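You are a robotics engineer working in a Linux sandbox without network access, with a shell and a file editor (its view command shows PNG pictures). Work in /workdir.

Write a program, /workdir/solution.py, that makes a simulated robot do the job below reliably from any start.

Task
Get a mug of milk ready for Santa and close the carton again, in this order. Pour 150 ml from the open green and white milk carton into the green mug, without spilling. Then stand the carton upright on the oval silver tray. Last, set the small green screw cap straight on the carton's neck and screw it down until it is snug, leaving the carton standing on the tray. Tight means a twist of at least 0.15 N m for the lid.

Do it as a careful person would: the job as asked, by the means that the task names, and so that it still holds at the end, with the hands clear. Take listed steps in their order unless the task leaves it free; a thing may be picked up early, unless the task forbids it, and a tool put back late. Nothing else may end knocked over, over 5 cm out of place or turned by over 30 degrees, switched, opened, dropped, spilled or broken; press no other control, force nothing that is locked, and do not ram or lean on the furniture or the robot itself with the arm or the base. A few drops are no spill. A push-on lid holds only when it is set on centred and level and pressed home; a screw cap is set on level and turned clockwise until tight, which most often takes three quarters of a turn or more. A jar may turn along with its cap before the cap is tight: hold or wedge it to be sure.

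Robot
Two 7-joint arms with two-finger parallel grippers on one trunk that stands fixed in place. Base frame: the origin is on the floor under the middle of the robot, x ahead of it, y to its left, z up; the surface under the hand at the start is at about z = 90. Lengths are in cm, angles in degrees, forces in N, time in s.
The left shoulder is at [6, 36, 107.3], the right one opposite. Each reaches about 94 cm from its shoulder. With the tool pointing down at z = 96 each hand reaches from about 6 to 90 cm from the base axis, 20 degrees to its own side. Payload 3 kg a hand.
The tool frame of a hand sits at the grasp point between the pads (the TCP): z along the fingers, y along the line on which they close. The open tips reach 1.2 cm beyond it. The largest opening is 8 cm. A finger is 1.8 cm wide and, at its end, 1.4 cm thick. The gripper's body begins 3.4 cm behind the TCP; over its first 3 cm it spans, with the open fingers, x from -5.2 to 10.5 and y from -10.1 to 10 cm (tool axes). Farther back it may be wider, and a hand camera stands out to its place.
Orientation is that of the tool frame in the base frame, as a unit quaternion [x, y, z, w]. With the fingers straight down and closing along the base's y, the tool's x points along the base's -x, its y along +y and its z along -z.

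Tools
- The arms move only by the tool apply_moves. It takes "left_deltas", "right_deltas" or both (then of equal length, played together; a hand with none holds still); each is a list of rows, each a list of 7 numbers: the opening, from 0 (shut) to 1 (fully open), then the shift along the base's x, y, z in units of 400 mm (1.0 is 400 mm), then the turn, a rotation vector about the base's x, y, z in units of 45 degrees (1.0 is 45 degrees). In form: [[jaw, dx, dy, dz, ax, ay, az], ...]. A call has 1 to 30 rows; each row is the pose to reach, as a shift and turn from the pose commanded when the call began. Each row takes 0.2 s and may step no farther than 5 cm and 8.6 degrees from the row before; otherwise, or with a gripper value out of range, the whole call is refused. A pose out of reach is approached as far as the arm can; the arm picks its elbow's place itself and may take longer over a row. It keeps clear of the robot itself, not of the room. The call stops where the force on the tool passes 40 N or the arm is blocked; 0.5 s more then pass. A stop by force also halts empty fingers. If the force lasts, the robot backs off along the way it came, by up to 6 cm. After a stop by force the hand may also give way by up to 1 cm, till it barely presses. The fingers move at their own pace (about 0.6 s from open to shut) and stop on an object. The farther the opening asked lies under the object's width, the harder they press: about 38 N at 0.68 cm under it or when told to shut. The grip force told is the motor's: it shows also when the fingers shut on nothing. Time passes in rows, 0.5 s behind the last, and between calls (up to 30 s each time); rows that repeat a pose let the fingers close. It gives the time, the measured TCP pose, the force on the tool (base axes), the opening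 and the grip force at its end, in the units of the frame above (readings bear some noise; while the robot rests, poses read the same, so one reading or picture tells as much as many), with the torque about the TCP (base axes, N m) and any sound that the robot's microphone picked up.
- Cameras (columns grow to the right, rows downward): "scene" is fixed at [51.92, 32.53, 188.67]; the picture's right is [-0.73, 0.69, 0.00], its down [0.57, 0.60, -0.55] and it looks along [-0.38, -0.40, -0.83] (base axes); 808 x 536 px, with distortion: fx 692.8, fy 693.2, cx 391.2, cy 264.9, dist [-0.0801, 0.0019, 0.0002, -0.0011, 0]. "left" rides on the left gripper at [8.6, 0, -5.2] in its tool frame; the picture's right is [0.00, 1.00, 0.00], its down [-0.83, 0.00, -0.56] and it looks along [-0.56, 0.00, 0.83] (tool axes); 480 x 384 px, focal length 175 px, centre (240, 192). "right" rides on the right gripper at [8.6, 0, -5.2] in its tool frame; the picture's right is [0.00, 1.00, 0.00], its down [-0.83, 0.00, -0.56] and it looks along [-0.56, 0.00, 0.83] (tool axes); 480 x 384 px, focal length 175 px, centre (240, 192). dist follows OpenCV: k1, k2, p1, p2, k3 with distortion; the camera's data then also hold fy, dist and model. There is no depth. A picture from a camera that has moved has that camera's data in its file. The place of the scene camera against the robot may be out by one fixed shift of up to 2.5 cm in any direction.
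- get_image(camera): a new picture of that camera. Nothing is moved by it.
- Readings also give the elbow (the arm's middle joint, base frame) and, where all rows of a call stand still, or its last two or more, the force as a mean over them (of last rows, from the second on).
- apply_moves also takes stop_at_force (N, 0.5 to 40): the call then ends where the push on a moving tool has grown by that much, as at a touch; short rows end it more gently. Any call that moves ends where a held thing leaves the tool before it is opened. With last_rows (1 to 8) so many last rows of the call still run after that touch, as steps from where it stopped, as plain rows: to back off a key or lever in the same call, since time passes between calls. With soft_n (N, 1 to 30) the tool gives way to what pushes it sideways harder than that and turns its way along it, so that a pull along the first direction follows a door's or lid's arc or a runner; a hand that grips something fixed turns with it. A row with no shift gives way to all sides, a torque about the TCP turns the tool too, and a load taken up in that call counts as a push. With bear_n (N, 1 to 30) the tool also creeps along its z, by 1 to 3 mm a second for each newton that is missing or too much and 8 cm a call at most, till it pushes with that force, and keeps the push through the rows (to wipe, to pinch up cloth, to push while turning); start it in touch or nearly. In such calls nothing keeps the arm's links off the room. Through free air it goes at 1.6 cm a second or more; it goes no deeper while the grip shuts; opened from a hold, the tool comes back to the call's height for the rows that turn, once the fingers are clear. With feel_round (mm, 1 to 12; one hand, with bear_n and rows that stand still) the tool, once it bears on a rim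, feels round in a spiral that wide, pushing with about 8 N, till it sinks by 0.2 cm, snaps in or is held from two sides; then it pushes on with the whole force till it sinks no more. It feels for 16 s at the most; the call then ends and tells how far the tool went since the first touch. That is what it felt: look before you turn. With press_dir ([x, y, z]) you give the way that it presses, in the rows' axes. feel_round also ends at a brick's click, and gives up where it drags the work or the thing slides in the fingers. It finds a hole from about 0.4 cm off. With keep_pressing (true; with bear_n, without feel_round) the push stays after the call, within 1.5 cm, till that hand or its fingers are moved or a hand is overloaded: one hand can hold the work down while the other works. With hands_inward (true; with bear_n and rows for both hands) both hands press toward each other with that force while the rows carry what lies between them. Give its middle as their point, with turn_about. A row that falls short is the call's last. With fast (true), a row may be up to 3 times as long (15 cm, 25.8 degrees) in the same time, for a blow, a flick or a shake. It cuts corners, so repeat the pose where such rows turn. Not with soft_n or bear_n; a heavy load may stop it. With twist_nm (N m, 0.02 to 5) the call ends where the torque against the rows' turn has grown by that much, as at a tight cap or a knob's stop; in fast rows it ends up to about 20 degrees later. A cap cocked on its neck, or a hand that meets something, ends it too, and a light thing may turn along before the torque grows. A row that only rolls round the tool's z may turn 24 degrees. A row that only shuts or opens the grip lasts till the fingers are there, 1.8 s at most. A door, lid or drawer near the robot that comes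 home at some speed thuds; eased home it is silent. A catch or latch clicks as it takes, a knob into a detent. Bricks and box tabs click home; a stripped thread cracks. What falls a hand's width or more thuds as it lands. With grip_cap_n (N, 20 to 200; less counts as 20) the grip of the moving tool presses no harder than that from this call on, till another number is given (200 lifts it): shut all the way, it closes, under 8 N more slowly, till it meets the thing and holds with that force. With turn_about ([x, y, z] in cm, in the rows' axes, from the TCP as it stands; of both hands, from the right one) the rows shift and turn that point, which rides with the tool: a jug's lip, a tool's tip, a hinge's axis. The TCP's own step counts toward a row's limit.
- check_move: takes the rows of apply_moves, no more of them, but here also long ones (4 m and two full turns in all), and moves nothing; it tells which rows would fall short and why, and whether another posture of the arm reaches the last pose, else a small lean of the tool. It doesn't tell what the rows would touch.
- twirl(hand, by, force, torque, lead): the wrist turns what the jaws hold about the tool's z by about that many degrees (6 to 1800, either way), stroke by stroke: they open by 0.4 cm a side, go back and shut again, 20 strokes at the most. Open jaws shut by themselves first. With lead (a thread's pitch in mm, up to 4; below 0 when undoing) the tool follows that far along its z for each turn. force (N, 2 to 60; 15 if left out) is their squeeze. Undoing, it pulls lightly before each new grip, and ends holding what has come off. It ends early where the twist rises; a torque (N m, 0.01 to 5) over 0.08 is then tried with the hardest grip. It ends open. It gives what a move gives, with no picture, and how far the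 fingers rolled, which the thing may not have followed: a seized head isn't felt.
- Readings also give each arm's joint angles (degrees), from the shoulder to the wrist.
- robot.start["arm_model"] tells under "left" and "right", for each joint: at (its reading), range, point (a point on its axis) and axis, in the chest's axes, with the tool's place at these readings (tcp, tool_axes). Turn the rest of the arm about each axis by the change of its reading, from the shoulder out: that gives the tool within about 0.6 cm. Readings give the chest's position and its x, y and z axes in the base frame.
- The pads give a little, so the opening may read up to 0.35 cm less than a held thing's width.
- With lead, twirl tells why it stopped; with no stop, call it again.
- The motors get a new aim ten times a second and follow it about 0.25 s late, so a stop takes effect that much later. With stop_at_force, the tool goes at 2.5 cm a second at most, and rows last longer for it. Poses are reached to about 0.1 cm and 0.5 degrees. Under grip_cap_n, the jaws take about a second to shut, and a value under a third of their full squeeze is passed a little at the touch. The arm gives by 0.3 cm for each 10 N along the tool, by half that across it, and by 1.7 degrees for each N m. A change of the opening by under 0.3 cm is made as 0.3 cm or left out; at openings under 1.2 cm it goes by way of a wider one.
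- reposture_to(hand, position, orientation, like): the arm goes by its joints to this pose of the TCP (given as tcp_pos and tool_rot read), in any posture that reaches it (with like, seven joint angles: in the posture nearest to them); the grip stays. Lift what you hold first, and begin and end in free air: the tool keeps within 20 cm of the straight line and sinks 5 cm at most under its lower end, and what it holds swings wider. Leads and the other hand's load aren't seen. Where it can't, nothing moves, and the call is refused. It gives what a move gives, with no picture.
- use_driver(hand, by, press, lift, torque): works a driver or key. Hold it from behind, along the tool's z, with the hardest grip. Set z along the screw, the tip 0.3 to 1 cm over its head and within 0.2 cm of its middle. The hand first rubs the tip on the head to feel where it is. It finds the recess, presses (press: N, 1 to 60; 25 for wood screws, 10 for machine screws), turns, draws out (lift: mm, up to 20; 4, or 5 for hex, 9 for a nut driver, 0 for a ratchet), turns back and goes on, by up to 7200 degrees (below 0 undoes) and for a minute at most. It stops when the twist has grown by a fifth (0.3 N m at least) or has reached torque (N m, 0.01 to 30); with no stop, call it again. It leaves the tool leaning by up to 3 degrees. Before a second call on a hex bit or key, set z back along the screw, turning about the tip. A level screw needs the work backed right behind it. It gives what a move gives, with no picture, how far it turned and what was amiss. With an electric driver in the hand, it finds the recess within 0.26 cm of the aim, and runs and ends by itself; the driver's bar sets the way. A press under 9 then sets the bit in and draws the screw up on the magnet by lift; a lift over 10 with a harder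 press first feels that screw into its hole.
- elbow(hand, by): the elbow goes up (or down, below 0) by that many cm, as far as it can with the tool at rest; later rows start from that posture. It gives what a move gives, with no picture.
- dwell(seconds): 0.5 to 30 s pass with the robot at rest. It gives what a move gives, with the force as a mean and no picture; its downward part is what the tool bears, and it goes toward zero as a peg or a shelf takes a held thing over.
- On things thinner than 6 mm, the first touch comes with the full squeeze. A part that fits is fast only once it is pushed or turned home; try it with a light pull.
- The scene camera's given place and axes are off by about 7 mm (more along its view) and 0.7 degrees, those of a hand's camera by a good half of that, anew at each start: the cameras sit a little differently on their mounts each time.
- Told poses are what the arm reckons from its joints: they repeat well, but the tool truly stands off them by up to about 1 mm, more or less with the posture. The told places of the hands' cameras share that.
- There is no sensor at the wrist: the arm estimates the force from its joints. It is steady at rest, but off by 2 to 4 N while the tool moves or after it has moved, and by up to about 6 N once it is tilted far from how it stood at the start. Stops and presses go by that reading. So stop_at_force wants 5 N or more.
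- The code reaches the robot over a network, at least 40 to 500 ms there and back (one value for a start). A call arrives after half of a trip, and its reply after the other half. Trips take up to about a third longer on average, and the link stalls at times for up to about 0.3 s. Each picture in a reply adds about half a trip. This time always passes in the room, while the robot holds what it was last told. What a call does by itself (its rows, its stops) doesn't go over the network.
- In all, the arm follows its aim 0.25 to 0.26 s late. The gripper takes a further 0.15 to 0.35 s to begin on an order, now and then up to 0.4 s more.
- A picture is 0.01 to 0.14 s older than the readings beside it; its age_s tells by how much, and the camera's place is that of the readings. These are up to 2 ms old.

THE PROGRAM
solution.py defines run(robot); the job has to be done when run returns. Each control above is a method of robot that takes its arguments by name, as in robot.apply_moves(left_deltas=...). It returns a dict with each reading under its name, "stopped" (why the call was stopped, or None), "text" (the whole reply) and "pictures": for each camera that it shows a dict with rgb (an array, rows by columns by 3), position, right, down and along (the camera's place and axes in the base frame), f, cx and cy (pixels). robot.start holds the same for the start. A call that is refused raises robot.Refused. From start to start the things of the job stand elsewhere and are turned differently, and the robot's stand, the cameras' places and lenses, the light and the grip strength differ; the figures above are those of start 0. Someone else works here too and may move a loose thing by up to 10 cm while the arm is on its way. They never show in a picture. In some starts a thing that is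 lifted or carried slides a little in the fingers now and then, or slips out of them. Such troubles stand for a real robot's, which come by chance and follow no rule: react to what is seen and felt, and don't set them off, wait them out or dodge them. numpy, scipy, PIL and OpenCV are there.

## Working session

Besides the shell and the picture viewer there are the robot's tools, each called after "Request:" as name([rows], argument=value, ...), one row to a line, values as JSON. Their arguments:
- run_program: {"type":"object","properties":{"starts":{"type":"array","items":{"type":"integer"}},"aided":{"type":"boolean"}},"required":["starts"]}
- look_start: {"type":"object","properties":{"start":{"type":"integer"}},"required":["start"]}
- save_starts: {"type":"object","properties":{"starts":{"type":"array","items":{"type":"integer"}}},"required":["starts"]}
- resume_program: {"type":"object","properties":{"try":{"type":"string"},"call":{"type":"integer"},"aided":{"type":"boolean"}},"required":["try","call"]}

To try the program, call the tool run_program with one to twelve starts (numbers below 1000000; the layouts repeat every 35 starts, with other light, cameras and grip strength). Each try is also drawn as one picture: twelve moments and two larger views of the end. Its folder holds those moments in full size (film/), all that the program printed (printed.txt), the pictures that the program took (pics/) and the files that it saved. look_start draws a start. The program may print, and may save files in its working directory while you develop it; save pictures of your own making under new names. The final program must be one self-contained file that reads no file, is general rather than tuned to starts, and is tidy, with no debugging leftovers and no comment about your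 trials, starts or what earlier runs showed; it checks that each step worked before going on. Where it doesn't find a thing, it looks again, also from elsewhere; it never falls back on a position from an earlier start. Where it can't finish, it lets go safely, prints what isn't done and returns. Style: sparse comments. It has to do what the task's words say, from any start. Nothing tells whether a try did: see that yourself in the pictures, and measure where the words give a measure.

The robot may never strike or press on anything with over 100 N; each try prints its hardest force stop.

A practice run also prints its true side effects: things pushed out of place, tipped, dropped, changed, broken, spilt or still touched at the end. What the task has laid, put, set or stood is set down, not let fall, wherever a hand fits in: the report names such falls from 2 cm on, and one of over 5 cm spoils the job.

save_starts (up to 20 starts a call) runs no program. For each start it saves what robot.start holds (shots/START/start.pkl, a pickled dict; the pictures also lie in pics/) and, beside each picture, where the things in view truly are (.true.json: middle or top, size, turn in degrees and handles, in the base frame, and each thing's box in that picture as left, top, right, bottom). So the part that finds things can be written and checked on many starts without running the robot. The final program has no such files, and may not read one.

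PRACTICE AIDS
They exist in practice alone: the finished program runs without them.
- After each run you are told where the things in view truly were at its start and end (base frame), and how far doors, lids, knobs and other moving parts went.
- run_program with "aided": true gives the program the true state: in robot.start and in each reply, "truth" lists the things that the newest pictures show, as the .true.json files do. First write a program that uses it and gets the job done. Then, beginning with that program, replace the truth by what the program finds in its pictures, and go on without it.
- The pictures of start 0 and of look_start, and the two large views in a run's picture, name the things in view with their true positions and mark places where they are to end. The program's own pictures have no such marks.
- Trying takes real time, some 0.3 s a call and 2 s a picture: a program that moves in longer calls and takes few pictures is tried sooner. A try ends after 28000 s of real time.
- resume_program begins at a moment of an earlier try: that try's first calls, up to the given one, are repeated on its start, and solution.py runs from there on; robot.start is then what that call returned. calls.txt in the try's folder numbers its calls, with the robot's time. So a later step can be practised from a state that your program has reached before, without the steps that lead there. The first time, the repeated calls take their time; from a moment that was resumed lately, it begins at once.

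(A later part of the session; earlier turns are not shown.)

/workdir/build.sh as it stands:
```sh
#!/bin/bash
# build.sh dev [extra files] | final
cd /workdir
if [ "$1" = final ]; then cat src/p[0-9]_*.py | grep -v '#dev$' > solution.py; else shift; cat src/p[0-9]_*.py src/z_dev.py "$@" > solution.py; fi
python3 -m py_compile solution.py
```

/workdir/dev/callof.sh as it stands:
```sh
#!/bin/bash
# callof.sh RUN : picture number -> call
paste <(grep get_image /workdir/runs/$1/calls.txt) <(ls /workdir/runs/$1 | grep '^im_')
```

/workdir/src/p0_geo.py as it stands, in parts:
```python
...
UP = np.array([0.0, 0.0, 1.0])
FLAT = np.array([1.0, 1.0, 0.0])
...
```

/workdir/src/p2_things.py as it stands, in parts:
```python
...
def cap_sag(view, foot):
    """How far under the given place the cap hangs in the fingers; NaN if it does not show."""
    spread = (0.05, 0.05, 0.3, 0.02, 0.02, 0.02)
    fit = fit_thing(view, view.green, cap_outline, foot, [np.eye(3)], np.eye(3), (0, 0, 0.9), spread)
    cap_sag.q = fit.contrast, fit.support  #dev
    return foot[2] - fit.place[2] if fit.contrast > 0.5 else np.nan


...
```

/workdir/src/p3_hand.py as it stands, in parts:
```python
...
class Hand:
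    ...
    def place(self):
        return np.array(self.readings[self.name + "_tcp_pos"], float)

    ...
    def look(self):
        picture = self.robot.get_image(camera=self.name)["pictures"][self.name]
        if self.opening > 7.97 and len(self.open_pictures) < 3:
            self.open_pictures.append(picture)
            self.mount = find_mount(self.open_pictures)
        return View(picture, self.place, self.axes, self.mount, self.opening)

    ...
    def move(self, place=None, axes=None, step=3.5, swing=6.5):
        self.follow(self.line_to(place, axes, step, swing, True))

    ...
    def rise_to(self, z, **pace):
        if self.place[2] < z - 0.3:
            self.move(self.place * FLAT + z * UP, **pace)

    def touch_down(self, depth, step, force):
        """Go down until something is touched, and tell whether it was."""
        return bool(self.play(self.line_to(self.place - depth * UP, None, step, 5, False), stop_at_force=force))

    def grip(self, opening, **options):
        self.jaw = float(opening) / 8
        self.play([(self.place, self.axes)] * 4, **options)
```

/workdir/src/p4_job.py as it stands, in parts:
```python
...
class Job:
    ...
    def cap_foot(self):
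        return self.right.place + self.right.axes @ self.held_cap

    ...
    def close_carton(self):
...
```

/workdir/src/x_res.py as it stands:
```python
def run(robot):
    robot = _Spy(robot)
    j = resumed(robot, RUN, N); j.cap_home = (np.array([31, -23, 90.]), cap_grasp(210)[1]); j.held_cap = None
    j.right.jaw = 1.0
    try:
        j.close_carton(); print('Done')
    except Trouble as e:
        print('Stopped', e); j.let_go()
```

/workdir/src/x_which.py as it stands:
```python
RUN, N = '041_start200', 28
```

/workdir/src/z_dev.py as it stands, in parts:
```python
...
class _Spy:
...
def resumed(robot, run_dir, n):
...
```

Request:
run_program(starts=[1041,17,200,183,2,121,202,1026,163,167,171,148], aided=true)

```text
start 1041: the program ran to its end; ended at 231 s after 140 calls; force stops 0; side effects: none; picture: runs/064_start1041/film.png
truly, at the start (base frame, cm): milk carton middle [29.9, -16.1, 101.6], turned 12.0 degrees; mug middle [36.3, -3.8, 94.7], turned 95.0 degrees; silver tray middle [32.4, -43.8, 91.7], turned -80.0 degrees; table lamp middle [34.9, -64.8, 107.5], turned -90.0 degrees; berry sprig middle [45.9, -18.5, 92.7], turned -80.0 degrees
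truly, at the end (base frame, cm): milk carton middle [31.6, -41.2, 103.6], turned -10.0 degrees; mug middle [36.3, -3.8, 94.7], turned 95.0 degrees; silver tray middle [32.4, -43.8, 91.7], turned -80.0 degrees; lid middle [31.6, -41.2, 115.0], turned -39.0 degrees; berry sprig middle [45.9, -18.5, 92.7], turned -80.0 degrees; table lamp middle [34.9, -64.8, 107.5], turned -90.0 degrees; left sideboard drawer middle [47.2, -3.6, 76.1], slid to 0.0 (shut 0.0, open 34.0)
truly, parts that move: left sideboard drawer slides from 0 (shut) to 340 (open) mm: 0 at the start, 0 to 0 on the way, 0 at the end; wide sideboard drawer slides from 0 (shut) to 340 (open) mm: 0 at the start, 0 to 0 on the way, 0 at the end
The mug holds about 0 ml.
Done.

start 17: the program ran to its end; ended at 233 s after 124 calls; force stops 0; side effects: none; picture: runs/064_start17/film.png
truly, at the start (base frame, cm): milk carton middle [34.9, -3.3, 101.6], turned 128.0 degrees; mug middle [36.1, 16.3, 94.7], turned -137.0 degrees; silver tray middle [32.4, -43.8, 91.7], turned -80.0 degrees; table lamp middle [34.9, -64.8, 107.5], turned -90.0 degrees
truly, at the end (base frame, cm): milk carton middle [31.9, -41.3, 103.6], turned 170.0 degrees; mug middle [36.1, 16.3, 94.7], turned -137.0 degrees; silver tray middle [32.4, -43.8, 91.7], turned -80.0 degrees; lid middle [31.9, -41.3, 115.0], turned -55.0 degrees; berry sprig middle [45.9, -18.5, 92.7], turned -80.0 degrees; table lamp middle [34.9, -64.8, 107.5], turned -90.0 degrees; left sideboard drawer middle [47.2, -3.6, 76.1], slid to 0.0 (shut 0.0, open 34.0)
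truly, parts that move: left sideboard drawer slides from 0 (shut) to 340 (open) mm: 0 at the start, 0 to 0 on the way, 0 at the end; wide sideboard drawer slides from 0 (shut) to 340 (open) mm: 0 at the start, 0 to 0 on the way, 0 at the end
The mug holds about 0 ml.
Done.

start 200: the program ran to its end; ended at 223 s after 113 calls; force stops 0; side effects: none; picture: runs/064_start200/film.png
truly, at the start (base frame, cm): milk carton middle [32.5, -13.5, 101.6], turned 54.0 degrees; mug middle [35.9, 1.2, 94.7], turned 17.0 degrees; silver tray middle [32.4, -43.8, 91.7], turned -80.0 degrees; table lamp middle [34.9, -64.8, 107.5], turned -90.0 degrees; berry sprig middle [45.9, -18.5, 92.7], turned -80.0 degrees; fir garland middle [63.2, -50.2, 103.3], turned -90.0 degrees
truly, at the end (base frame, cm): milk carton middle [31.8, -41.3, 103.6], turned 80.0 degrees; mug middle [35.9, 1.2, 94.7], turned 17.0 degrees; silver tray middle [32.4, -43.8, 91.7], turned -80.0 degrees; lid middle [31.8, -41.3, 115.0], turned -40.0 degrees; berry sprig middle [45.9, -18.5, 92.7], turned -80.0 degrees; table lamp middle [34.9, -64.8, 107.5], turned -90.0 degrees
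truly, parts that move: left sideboard drawer slides from 0 (shut) to 340 (open) mm: 0 at the start, 0 to 0 on the way, 0 at the end
The mug holds about 0 ml.
Done.

start 183: the program ran to its end; ended at 170 s after 100 calls; force stops 0; side effects: none; picture: runs/064_start183/film.png
truly, at the start (base frame, cm): milk carton middle [30.0, -3.0, 101.6], turned -90.0 degrees; mug middle [30.0, 11.8, 94.7], turned 55.0 degrees; silver tray middle [27.4, -33.8, 91.7], turned -80.0 degrees; fir garland middle [58.2, -40.2, 103.3], turned -90.0 degrees; table lamp middle [29.9, -54.8, 107.5], turned -90.0 degrees
truly, at the end (base frame, cm): milk carton middle [26.8, -31.7, 103.6], turned -100.0 degrees; mug middle [30.0, 11.8, 94.7], turned 55.0 degrees; silver tray middle [27.4, -33.8, 91.7], turned -80.0 degrees; lid middle [26.8, -31.7, 115.0], turned -55.0 degrees; berry sprig middle [40.9, -8.5, 92.7], turned -80.0 degrees; table lamp middle [29.9, -54.8, 107.5], turned -90.0 degrees; left sideboard drawer middle [42.2, 6.4, 76.1], slid to 0.0 (shut 0.0, open 34.0)
truly, parts that move: left sideboard drawer slides from 0 (shut) to 340 (open) mm: 0 at the start, 0 to 0 on the way, 0 at the end; wide sideboard drawer slides from 0 (shut) to 340 (open) mm: 0 at the start, 0 to 0 on the way, 0 at the end
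The mug holds about 0 ml.
Done.

start 2: the program ran to its end; ended at 212 s after 117 calls; force stops 0; side effects: none; picture: runs/064_start2/film.png
truly, at the start (base frame, cm): milk carton middle [29.0, -1.3, 101.6], turned -6.0 degrees; mug middle [29.0, 16.4, 94.7], turned 119.0 degrees; silver tray middle [27.4, -38.8, 91.7], turned -80.0 degrees; fir garland middle [58.2, -45.2, 103.3], turned -90.0 degrees; table lamp middle [29.9, -59.8, 107.5], turned -90.0 degrees
truly, at the end (base frame, cm): milk carton middle [26.8, -36.3, 103.6], turned -10.0 degrees; silver tray middle [27.4, -38.8, 91.7], turned -80.0 degrees; lid middle [26.8, -36.3, 115.0], turned -40.0 degrees; berry sprig middle [40.9, -13.5, 92.7], turned -80.0 degrees; table lamp middle [29.9, -59.8, 107.5], turned -90.0 degrees
truly, parts that move: left sideboard drawer slides from 0 (shut) to 340 (open) mm: 0 at the start, 0 to 0 on the way, 0 at the end
The mug holds about 0 ml.
Done.

start 121: the program ran to its end; ended at 238 s after 118 calls; force stops 0; side effects: none; picture: runs/064_start121/film.png
truly, at the start (base frame, cm): milk carton middle [26.6, -1.0, 101.6], turned 101.0 degrees; mug middle [32.9, 12.5, 94.7], turned 160.0 degrees; silver tray middle [27.4, -38.8, 91.7], turned -80.0 degrees; table lamp middle [29.9, -59.8, 107.5], turned -90.0 degrees; fir garland middle [58.2, -45.2, 103.3], turned -90.0 degrees
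truly, at the end (base frame, cm): milk carton middle [27.0, -36.6, 103.6], turned 80.0 degrees; mug middle [32.9, 12.5, 94.7], turned 160.0 degrees; silver tray middle [27.4, -38.8, 91.7], turned -80.0 degrees; lid middle [27.0, -36.6, 115.0], turned -53.0 degrees; berry sprig middle [40.9, -13.5, 92.7], turned -80.0 degrees; table lamp middle [29.9, -59.8, 107.5], turned -90.0 degrees; left sideboard drawer middle [42.2, 1.4, 76.1], slid to 0.0 (shut 0.0, open 34.0)
truly, parts that move: left sideboard drawer slides from 0 (shut) to 340 (open) mm: 0 at the start, 0 to 0 on the way, 0 at the end; wide sideboard drawer slides from 0 (shut) to 340 (open) mm: 0 at the start, 0 to 0 on the way, 0 at the end
The mug holds about 0 ml.
Done.

start 202: the program ran to its end; ended at 226 s after 113 calls; force stops 0; side effects: none; picture: runs/064_start202/film.png
truly, at the start (base frame, cm): milk carton middle [32.2, -3.8, 101.6], turned -169.0 degrees; mug middle [26.3, 17.2, 94.7], turned 84.0 degrees; silver tray middle [27.4, -43.8, 91.7], turned -80.0 degrees; table lamp middle [29.9, -64.8, 107.5], turned -90.0 degrees; berry sprig middle [40.9, -18.5, 92.7], turned -80.0 degrees; fir garland middle [58.2, -50.2, 103.3], turned -90.0 degrees
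truly, at the end (base frame, cm): milk carton middle [26.9, -41.3, 103.6], turned 170.0 degrees; mug middle [26.3, 17.2, 94.7], turned 84.0 degrees; silver tray middle [27.4, -43.8, 91.7], turned -80.0 degrees; lid middle [26.9, -41.3, 115.1], turned -39.0 degrees; berry sprig middle [40.9, -18.5, 92.7], turned -80.0 degrees; table lamp middle [29.9, -64.8, 107.5], turned -90.0 degrees; left sideboard drawer middle [42.2, -3.6, 76.1], slid to 0.0 (shut 0.0, open 34.0)
truly, parts that move: left sideboard drawer slides from 0 (shut) to 340 (open) mm: 0 at the start, 0 to 0 on the way, 0 at the end; wide sideboard drawer slides from 0 (shut) to 340 (open) mm: 0 at the start, 0 to 0 on the way, 0 at the end
The mug holds about 0 ml.
Done.

start 1026: the program ran to its end; ended at 216 s after 118 calls; force stops 0; side effects: none; picture: runs/064_start1026/film.png
truly, at the start (base frame, cm): milk carton middle [27.3, -6.7, 101.6], turned -104.0 degrees; mug middle [32.7, 18.7, 94.7], turned 151.0 degrees; silver tray middle [27.4, -38.8, 91.7], turned -80.0 degrees; fir garland middle [58.2, -45.2, 103.3], turned -90.0 degrees; table lamp middle [29.9, -59.8, 107.5], turned -90.0 degrees; berry sprig middle [40.9, -13.5, 92.7], turned -80.0 degrees
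truly, at the end (base frame, cm): milk carton middle [26.7, -36.9, 103.6], turned -100.0 degrees; mug middle [28.1, 11.4, 94.7], turned 154.0 degrees; silver tray middle [27.4, -38.8, 91.7], turned -80.0 degrees; lid middle [26.7, -36.9, 115.0], turned -55.0 degrees; berry sprig middle [40.9, -13.5, 92.7], turned -80.0 degrees; table lamp middle [29.9, -59.8, 107.5], turned -90.0 degrees; left sideboard drawer middle [42.2, 1.4, 76.1], slid to 0.0 (shut 0.0, open 34.0)
truly, parts that move: left sideboard drawer slides from 0 (shut) to 340 (open) mm: 0 at the start, 0 to 0 on the way, 0 at the end; wide sideboard drawer slides from 0 (shut) to 340 (open) mm: 0 at the start, 0 to 0 on the way, 0 at the end
The mug holds about 0 ml.
Done.

start 163: the program ran to its end; ended at 223 s after 121 calls; force stops 0; side effects: none; picture: runs/064_start163/film.png
truly, at the start (base frame, cm): milk carton middle [25.9, -9.6, 101.6], turned 136.0 degrees; mug middle [33.4, 18.4, 94.7], turned -173.0 degrees; silver tray middle [27.4, -38.8, 91.7], turned -80.0 degrees; table lamp middle [29.9, -59.8, 107.5], turned -90.0 degrees; berry sprig middle [40.9, -13.5, 92.7], turned -80.0 degrees; fir garland middle [58.2, -45.2, 103.3], turned -90.0 degrees
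truly, at the end (base frame, cm): milk carton middle [26.8, -36.2, 103.6], turned 170.0 degrees; mug middle [31.7, 9.8, 94.7], turned -174.0 degrees; silver tray middle [27.4, -38.8, 91.7], turned -80.0 degrees; lid middle [26.8, -36.2, 115.1], turned -38.0 degrees; berry sprig middle [40.9, -13.5, 92.7], turned -80.0 degrees; table lamp middle [29.9, -59.8, 107.5], turned -90.0 degrees; left sideboard drawer middle [42.2, 1.4, 76.1], slid to 0.0 (shut 0.0, open 34.0)
truly, parts that move: left sideboard drawer slides from 0 (shut) to 340 (open) mm: 0 at the start, 0 to 0 on the way, 0 at the end; wide sideboard drawer slides from 0 (shut) to 340 (open) mm: 0 at the start, 0 to 0 on the way, 0 at the end
The mug holds about 0 ml.
Done.

start 167: the program ran to its end; ended at 240 s after 132 calls; force stops 0; side effects: none; picture: runs/064_start167/film.png
truly, at the start (base frame, cm): milk carton middle [32.2, -3.8, 101.6], turned -169.0 degrees; mug middle [26.3, 17.2, 94.7], turned 84.0 degrees; silver tray middle [27.4, -43.8, 91.7], turned -80.0 degrees; berry sprig middle [40.9, -18.5, 92.7], turned -80.0 degrees; fir garland middle [58.2, -50.2, 103.3], turned -90.0 degrees; lid middle [26.0, -23.0, 90.5], turned -90.0 degrees; table lamp middle [29.9, -64.8, 107.5], turned -90.0 degrees
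truly, at the end (base frame, cm): milk carton middle [26.8, -41.3, 103.6], turned 170.0 degrees; mug middle [30.1, 11.8, 94.7], turned 75.0 degrees; silver tray middle [27.4, -43.8, 91.7], turned -80.0 degrees; lid middle [26.8, -41.3, 115.0], turned -52.0 degrees; berry sprig middle [40.9, -18.5, 92.7], turned -80.0 degrees; table lamp middle [29.9, -64.8, 107.5], turned -90.0 degrees; left sideboard drawer middle [42.2, -3.6, 76.1], slid to 0.0 (shut 0.0, open 34.0)
truly, parts that move: left sideboard drawer slides from 0 (shut) to 340 (open) mm: 0 at the start, 0 to 0 on the way, 0 at the end; wide sideboard drawer slides from 0 (shut) to 340 (open) mm: 0 at the start, 0 to 0 on the way, 0 at the end
The mug holds about 0 ml.
Done.

start 171: the program ran to its end; ended at 222 s after 124 calls; force stops 0; side effects: none; picture: runs/064_start171/film.png
truly, at the start (base frame, cm): milk carton middle [30.2, -6.4, 101.6], turned 0.0 degrees; mug middle [33.7, 8.7, 94.7], turned -74.0 degrees; silver tray middle [27.4, -38.8, 91.7], turned -80.0 degrees; fir garland middle [58.2, -45.2, 103.3], turned -90.0 degrees; table lamp middle [29.9, -59.8, 107.5], turned -90.0 degrees; berry sprig middle [40.9, -13.5, 92.7], turned -80.0 degrees
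truly, at the end (base frame, cm): milk carton middle [26.9, -36.5, 103.6], turned -10.0 degrees; mug middle [29.1, 17.5, 94.7], turned -79.0 degrees; silver tray middle [27.4, -38.8, 91.7], turned -80.0 degrees; lid middle [26.9, -36.5, 115.0], turned -41.0 degrees; berry sprig middle [40.9, -13.5, 92.7], turned -80.0 degrees; table lamp middle [29.9, -59.8, 107.5], turned -90.0 degrees; left sideboard drawer middle [42.2, 1.4, 76.1], slid to 0.0 (shut 0.0, open 34.0)
truly, parts that move: left sideboard drawer slides from 0 (shut) to 340 (open) mm: 0 at the start, 0 to 0 on the way, 0 at the end; wide sideboard drawer slides from 0 (shut) to 340 (open) mm: 0 at the start, 0 to 0 on the way, 0 at the end
The mug holds about 0 ml.
Done.

start 148: the program ran to its end; ended at 213 s after 100 calls; force stops 0; side effects: none; picture: runs/064_start148/film.png
truly, at the start (base frame, cm): milk carton middle [30.0, -3.0, 101.6], turned -90.0 degrees; mug middle [30.0, 11.8, 94.7], turned 55.0 degrees; silver tray middle [27.4, -33.8, 91.7], turned -80.0 degrees; fir garland middle [58.2, -40.2, 103.3], turned -90.0 degrees; table lamp middle [29.9, -54.8, 107.5], turned -90.0 degrees; berry sprig middle [40.9, -8.5, 92.7], turned -80.0 degrees
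truly, at the end (base frame, cm): milk carton middle [26.9, -31.5, 103.6], turned -100.0 degrees; mug middle [30.0, 11.8, 94.7], turned 55.0 degrees; silver tray middle [27.4, -33.8, 91.7], turned -80.0 degrees; lid middle [26.9, -31.5, 115.0], turned -55.0 degrees; berry sprig middle [40.9, -8.5, 92.7], turned -80.0 degrees; table lamp middle [29.9, -54.8, 107.5], turned -90.0 degrees; left sideboard drawer middle [42.2, 6.4, 76.1], slid to 0.0 (shut 0.0, open 34.0)
truly, parts that move: left sideboard drawer slides from 0 (shut) to 340 (open) mm: 0 at the start, 0 to 0 on the way, 0 at the end; lamp knob turns from 0 (shut) to 90 (open) degrees: 90 at the start, 90 to 90 on the way, 90 at the end; wide sideboard drawer slides from 0 (shut) to 340 (open) mm: 0 at the start, 0 to 0 on the way, 0 at the end
The mug holds about 0 ml.
Done.
```

```bash
cd /workdir; for d in runs/064_start*; do echo "== $d"; grep "TROUBLE\|handover\|TRUTH silver\|sag\|blocked\|left the tool" $d/log.txt | cut -c1-150; done
```

```text
== runs/064_start1026
47.1 TROUBLE take_up_watch Lost('the mug is not where it was') (1013) [ 44.29  16.23 116.31] [ 25.62  19.38 103.92] 6.67 8.00
138.1 sag0 -0.02 (0.96 0.95)
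139.1 sag -0.00 (0.93 1.00) 0.88 2.64
142.1 sag -0.01 (0.94 1.00) 0.91 2.64
== runs/064_start1041
139.0 sag0 0.07 (0.96 1.00)
140.4 sag 0.07 (0.96 1.00) 0.91 2.70
143.7 sag 0.06 (0.95 0.95) 1.00 2.65
== runs/064_start121
158.2 sag0 0.05 (0.96 1.00)
159.8 sag 0.04 (0.95 1.00) 1.02 2.64
163.4 sag 0.06 (0.95 1.00) 0.99 2.64
== runs/064_start148
129.7 sag0 0.05 (0.96 1.00)
131.5 sag 0.06 (0.96 1.00) 1.00 2.65
135.4 sag 0.07 (0.96 1.00) 0.90 2.65
== runs/064_start163
48.0 TROUBLE take_up_watch Lost('the mug is not where it was') (1013) [ 45.14  16.53 116.45] [ 26.51  20.21 104.09] 6.66 8.01
143.1 sag0 0.06 (0.96 1.00)
144.2 sag 0.06 (0.96 1.00) 0.96 2.66
147.2 sag 0.03 (0.96 1.00) 1.00 2.66
== runs/064_start167
57.6 TROUBLE take_up_watch Lost('the mug is not where it was') (1013) [ 36.05  13.96 116.51] [ 17.39  16.48 104.06] 6.67 8.00
153.6 sag0 0.08 (0.96 1.00)
154.7 sag 0.05 (0.95 1.00) 0.90 2.64
157.8 sag 0.23 (0.94 1.00) 1.05 2.64
== runs/064_start17
158.6 sag0 0.04 (0.96 1.00)
159.8 sag 0.02 (0.96 1.00) 0.84 2.65
163.1 sag 0.01 (0.87 1.00) 0.95 2.65
== runs/064_start171
57.5 TROUBLE take_up_watch Lost('the mug is not where it was') (1013) [ 43.08   9.73 116.47] [ 24.22  10.67 104.02] 6.70 8.00
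152.3 sag0 0.02 (0.96 1.00)
153.4 sag 0.02 (0.96 1.00) 0.93 2.67
156.4 sag 0.06 (0.89 0.86) 0.88 2.64
== runs/064_start183
102.0 sag0 0.03 (0.96 1.00)
102.9 sag 0.03 (0.96 1.00) 0.90 2.64
105.7 sag 0.04 (0.96 1.00) 0.91 2.64
== runs/064_start2
46.8 TROUBLE take_up_watch Lost('the mug is not where it was') (1013) [ 39.54  13.54 116.55] [ 20.99  15.81 104.02] 6.66 8.00
141.6 sag0 0.10 (0.96 1.00)
142.7 sag 0.10 (0.96 1.00) 0.85 2.66
145.8 sag 0.09 (0.96 1.00) 0.86 2.66
== runs/064_start200
144.6 sag0 0.06 (0.96 1.00)
146.0 sag 0.17 (0.96 1.00) 1.01 2.66
149.5 sag 0.17 (0.96 1.00) 1.06 2.66
== runs/064_start202
129.4 sag0 0.05 (0.96 1.00)
131.0 sag 0.05 (0.96 1.00) 1.01 2.65
134.6 sag 0.04 (0.95 1.00) 1.01 2.65
```

```bash
cd /workdir; dev/callof.sh 064_start1041 | grep -n "lift_cap"; cat > src/x_res2.py <<'EOF'
def run(robot):
    robot = _Spy(robot)
    import glob
    n = [i for i, f in enumerate(sorted(glob.glob('/workdir/runs/064_start1041/im_*.pkl'))) if 'lift_cap' in f][-1] + 1
    j = resumed(robot, '064_start1041', n)
    j.carton = j.carton._replace(place=np.array([32.0, -40.3, 115.16]))
    print('sag', cap_sag(j.right.look(), j.cap_foot()), cap_sag.q, j.cap_foot(), j.cap)
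    start = j.right.place * FLAT + (90 + 1.48) * UP
    j.right.move(start + 1.5 * UP); print(j.right.opening)
    print(j.right.touch_down(1.5, 0.25, 6), j.right.place)
    j.held_cap = None; j.right.grip(4.2); j.right.rise_to(j.carton.place[2] + 12)
    j.close_carton(); print('Done')
EOF
./build.sh dev src/x_res2.py
```

```text
25:78 139.3 s get_image	im_025_take_cap.lift_cap.pkl
26:80 140.6 s get_image	im_026_take_cap.lift_cap.pkl
27:82 144.0 s get_image	im_027_take_cap.lift_cap.pkl
```

Request:
resume_program(try="056_start1041", call=161, aided=true)

```text
start 1041: the program ran to its end; ended at 319 s after 67 calls; force stops 0; side effects: none; picture: runs/065_start1041/film.png
truly, at the start (base frame, cm): milk carton middle [29.9, -16.1, 101.6], turned 12.0 degrees; mug middle [36.3, -3.8, 94.7], turned 95.0 degrees; silver tray middle [32.4, -43.8, 91.7], turned -80.0 degrees; table lamp middle [34.9, -64.8, 107.5], turned -90.0 degrees; berry sprig middle [45.9, -18.5, 92.7], turned -80.0 degrees
truly, at the end (base frame, cm): milk carton middle [31.9, -40.3, 103.6], turned -10.0 degrees; mug middle [36.3, -3.8, 94.7], turned 95.0 degrees; silver tray middle [32.4, -43.8, 91.7], turned -80.0 degrees; lid middle [31.9, -40.3, 115.0], turned -50.0 degrees; berry sprig middle [45.9, -18.5, 92.7], turned -80.0 degrees; table lamp middle [34.9, -64.8, 107.5], turned -90.0 degrees; left sideboard drawer middle [47.2, -3.6, 76.1], slid to 0.0 (shut 0.0, open 34.0)
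truly, parts that move: left sideboard drawer slides from 0 (shut) to 340 (open) mm: 0 at the start, 0 to 0 on the way, 0 at the end; wide sideboard drawer slides from 0 (shut) to 340 (open) mm: 0 at the start, 0 to 0 on the way, 0 at the end
sag 0.07341122225612651 (np.float64(0.8944896328449249), np.float64(1.0)) [ 31.06 -22.98 122.2 ] [ 31.05 -22.96  90.  ]
2.64
True [ 31.02 -23.03  91.53]
Done
```

```bash
cd /workdir; cut -c1-170 runs/065_start1041/log.txt; echo "RUN, N = '041_start17', 31" > src/x_which.py; ./build.sh dev src/x_which.py src/x_res.py
```

```text
206.9 STOP stopped in row 6 (right hand): the force on the tool changed by as much as was asked; the commanded pose now l
217.2 tray [0.06 0.11 0.  ] (0.75 0.60 1.00)
217.2 cap [ 30.96 -23.05  90.  ] (-0.10 0.00 0.30 1.00 1.70 2.40 3.10 3.60)
230.6 hollow 0.07
236.0 done pick_cap 5 0
236.0 sag0 0.05 (0.96 1.00)
237.4 sag 0.04 (0.96 1.00) 0.92 2.64
240.7 sag 0.05 (0.93 1.00) 0.91 2.64
255.8 done steady_carton 12 0
257.5 neck (0.85 -0.03 -0.01 0.06)
259.7 line -0.13 -0.24 0.90 -5.23 (0.82 0.86)
262.0 line 0.07 -0.07 0.27 -0.35 (0.60 0.78)
263.8 line -0.08 0.05 0.27 -0.64 (0.49 0.75)
265.5 line 0.15 0.01 0.23 0.17 (0.65 0.78)
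267.2 line -0.06 -0.03 0.35 -0.17 (0.64 0.75)
268.9 line -0.04 0.05 0.35 -0.28 (0.67 0.78)
270.7 STOP stopped in row 11 (right hand): the force on the tool changed by as much as was asked; the commanded pose now 
273.6 height (-0.43 0)
273.6 done seat_cap 25 0
305.2 twirl the twist at the wrist rose to the torque asked for 253.00 [0.1  0.23 0.69]
308.7 height (-0.76 0) 0.51
311.0 done tighten_cap 26 0
```

Request:
resume_program(try="041_start17", call=120, aided=true)

```text
start 17: the program ran to its end; ended at 474 s after 138 calls; force stops 0; side effects: none; picture: runs/066_start17/film.png
truly, at the start (base frame, cm): milk carton middle [34.9, -3.3, 101.6], turned 128.0 degrees; mug middle [36.1, 16.3, 94.7], turned -137.0 degrees; silver tray middle [32.4, -43.8, 91.7], turned -80.0 degrees; table lamp middle [34.9, -64.8, 107.5], turned -90.0 degrees
truly, at the end (base frame, cm): milk carton middle [32.2, -41.4, 103.6], turned 170.0 degrees; mug middle [36.1, 16.3, 94.7], turned -137.0 degrees; silver tray middle [32.6, -44.0, 91.7], turned -82.0 degrees; lid middle [32.2, -41.4, 115.0], turned 0.0 degrees; berry sprig middle [45.9, -18.5, 92.7], turned -80.0 degrees; table lamp middle [34.9, -64.8, 107.5], turned -90.0 degrees; left sideboard drawer middle [47.2, -3.6, 76.1], slid to 0.0 (shut 0.0, open 34.0)
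truly, parts that move: left sideboard drawer slides from 0 (shut) to 340 (open) mm: 0 at the start, 0 to 0 on the way, 0 at the end; wide sideboard drawer slides from 0 (shut) to 340 (open) mm: 0 at the start, 0 to 0 on the way, 0 at the end
Done
```

```bash
cd /workdir; cut -c1-170 runs/066_start17/log.txt
```

```text
222.6 tray [-0.05 -0.04  0.  ] (0.72 0.58 0.93)
225.2 tray [ 0.3  -0.54  0.  ] (0.68 0.39 1.00)
228.7 tray [-0.18  0.71  0.  ] (0.61 0.62 1.00)
228.7 cap [ 31.83 -34.81  91.93] (-4.10 -4.30 -2.90 -1.50 -1.60 -3.10 -4.80 -6.50)
242.9 done steady_carton 7 0
246.7 SLID [5.7  0.04 0.53] [ 1.  0. -0.] 0
246.7 STOP stopped in row 4 (left hand): the force on the tool changed by as much as was asked; the commanded pose now li
256.2 SLID [4.45 0.04 0.5 ] [ 1.    0.   -0.04] 0
256.2 STOP stopped in row 4 (left hand): the force on the tool changed by as much as was asked; the commanded pose now li
265.7 SLID [7.74 0.04 0.44] [ 1.    0.   -0.01] 0
275.8 tray [-0.13 -0.08  0.  ] (0.77 0.60 0.94)
275.8 cap [ 31.96 -34.77  91.93] (1.40 1.60 1.90 2.30 2.70 3.00 2.90 2.30)
290.2 hollow 0.51
295.5 done pick_cap 16 0
295.5 sag0 0.03 (0.65 0.32)
296.8 sag 0.04 (0.80 0.95) 1.02 2.65
299.9 sag 0.04 (0.86 0.95) 1.06 2.65
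307.8 tray [0.06 0.06 0.  ] (0.70 0.65 1.00)
316.1 STOP stopped in row 14 (left hand): the force on the tool changed by as much as was asked; the commanded pose now l
319.7 stood -0.06
327.1 done stand_on_tray 23 0
343.8 handover 2.66 2.61 (0.80 -5.30 -2.00) (4.30 1.70 6.40)
353.5 TRUTH lid (30.90 -23.00 124.30) -40.00 2
358.0 TRUTH lid (30.80 -23.00 92.50) -40.00 2
361.1 TRUTH lid (30.90 -23.00 90.60) -40.00 2
361.1 STOP stopped in row 10 (left hand): the force on the tool changed by as much as was asked; the commanded pose now l
378.3 tray [-0.07 -0.17  0.  ] (0.70 0.46 1.00)
378.3 cap [ 30.82 -23.15  90.  ] (0.10 0.10 0.30 0.90 1.60 2.30 3.10 3.80)
391.4 hollow 0.07
396.7 done pick_cap 28 0
396.7 sag0 0.02 (0.96 1.00)
398.0 sag 0.01 (0.96 1.00) 0.91 2.65
401.2 sag 0.02 (0.94 1.00) 0.96 2.65
416.2 done steady_carton 35 0
417.9 neck (0.88 0.11 0.06 0.03)
420.0 line -0.08 -0.09 0.67 0.28 (0.85 0.86)
421.6 line 0.02 -0.10 0.31 -1.89 (0.79 0.89)
423.2 line -0.02 0.07 0.30 -1.93 (0.76 0.86)
424.8 line -0.04 -0.02 0.31 -1.77 (0.77 0.89)
424.8 STOP stopped in row 12 (right hand): the force on the tool changed by as much as was asked; the commanded pose now 
428.7 height (-0.41 0)
428.7 done seat_cap 44 0
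460.5 twirl the twist at the wrist rose to the torque asked for 257.00 [0.04 0.25 0.62]
464.1 height (-0.72 1) 0.52
466.3 done tighten_cap 45 0
```

```bash
cd /workdir && cat build.sh && ./build.sh final && wc solution.py && awk 'length>120' solution.py | head && grep -n "log(\|#dev\|truth" solution.py | head
```

```text
#!/bin/bash
# build.sh dev [extra files] | final
cd /workdir
if [ "$1" = final ]; then cat src/p[0-9]_*.py | grep -v '#dev$' > solution.py; else shift; cat src/p[0-9]_*.py src/z_dev.py "$@" > solution.py; fi
python3 -m py_compile solution.py
 1430  7196 60745 solution.py
175:        return np.log(self.image.min(2) + 12)
179:        return np.log(self.image[..., 0] + 12)
533:    ungreen = np.log(view.image + 12) @ np.float32([0.5, -0.8, 0.5])
587:        return np.log(view.colours(self.wall).mean(2) + 10)
```

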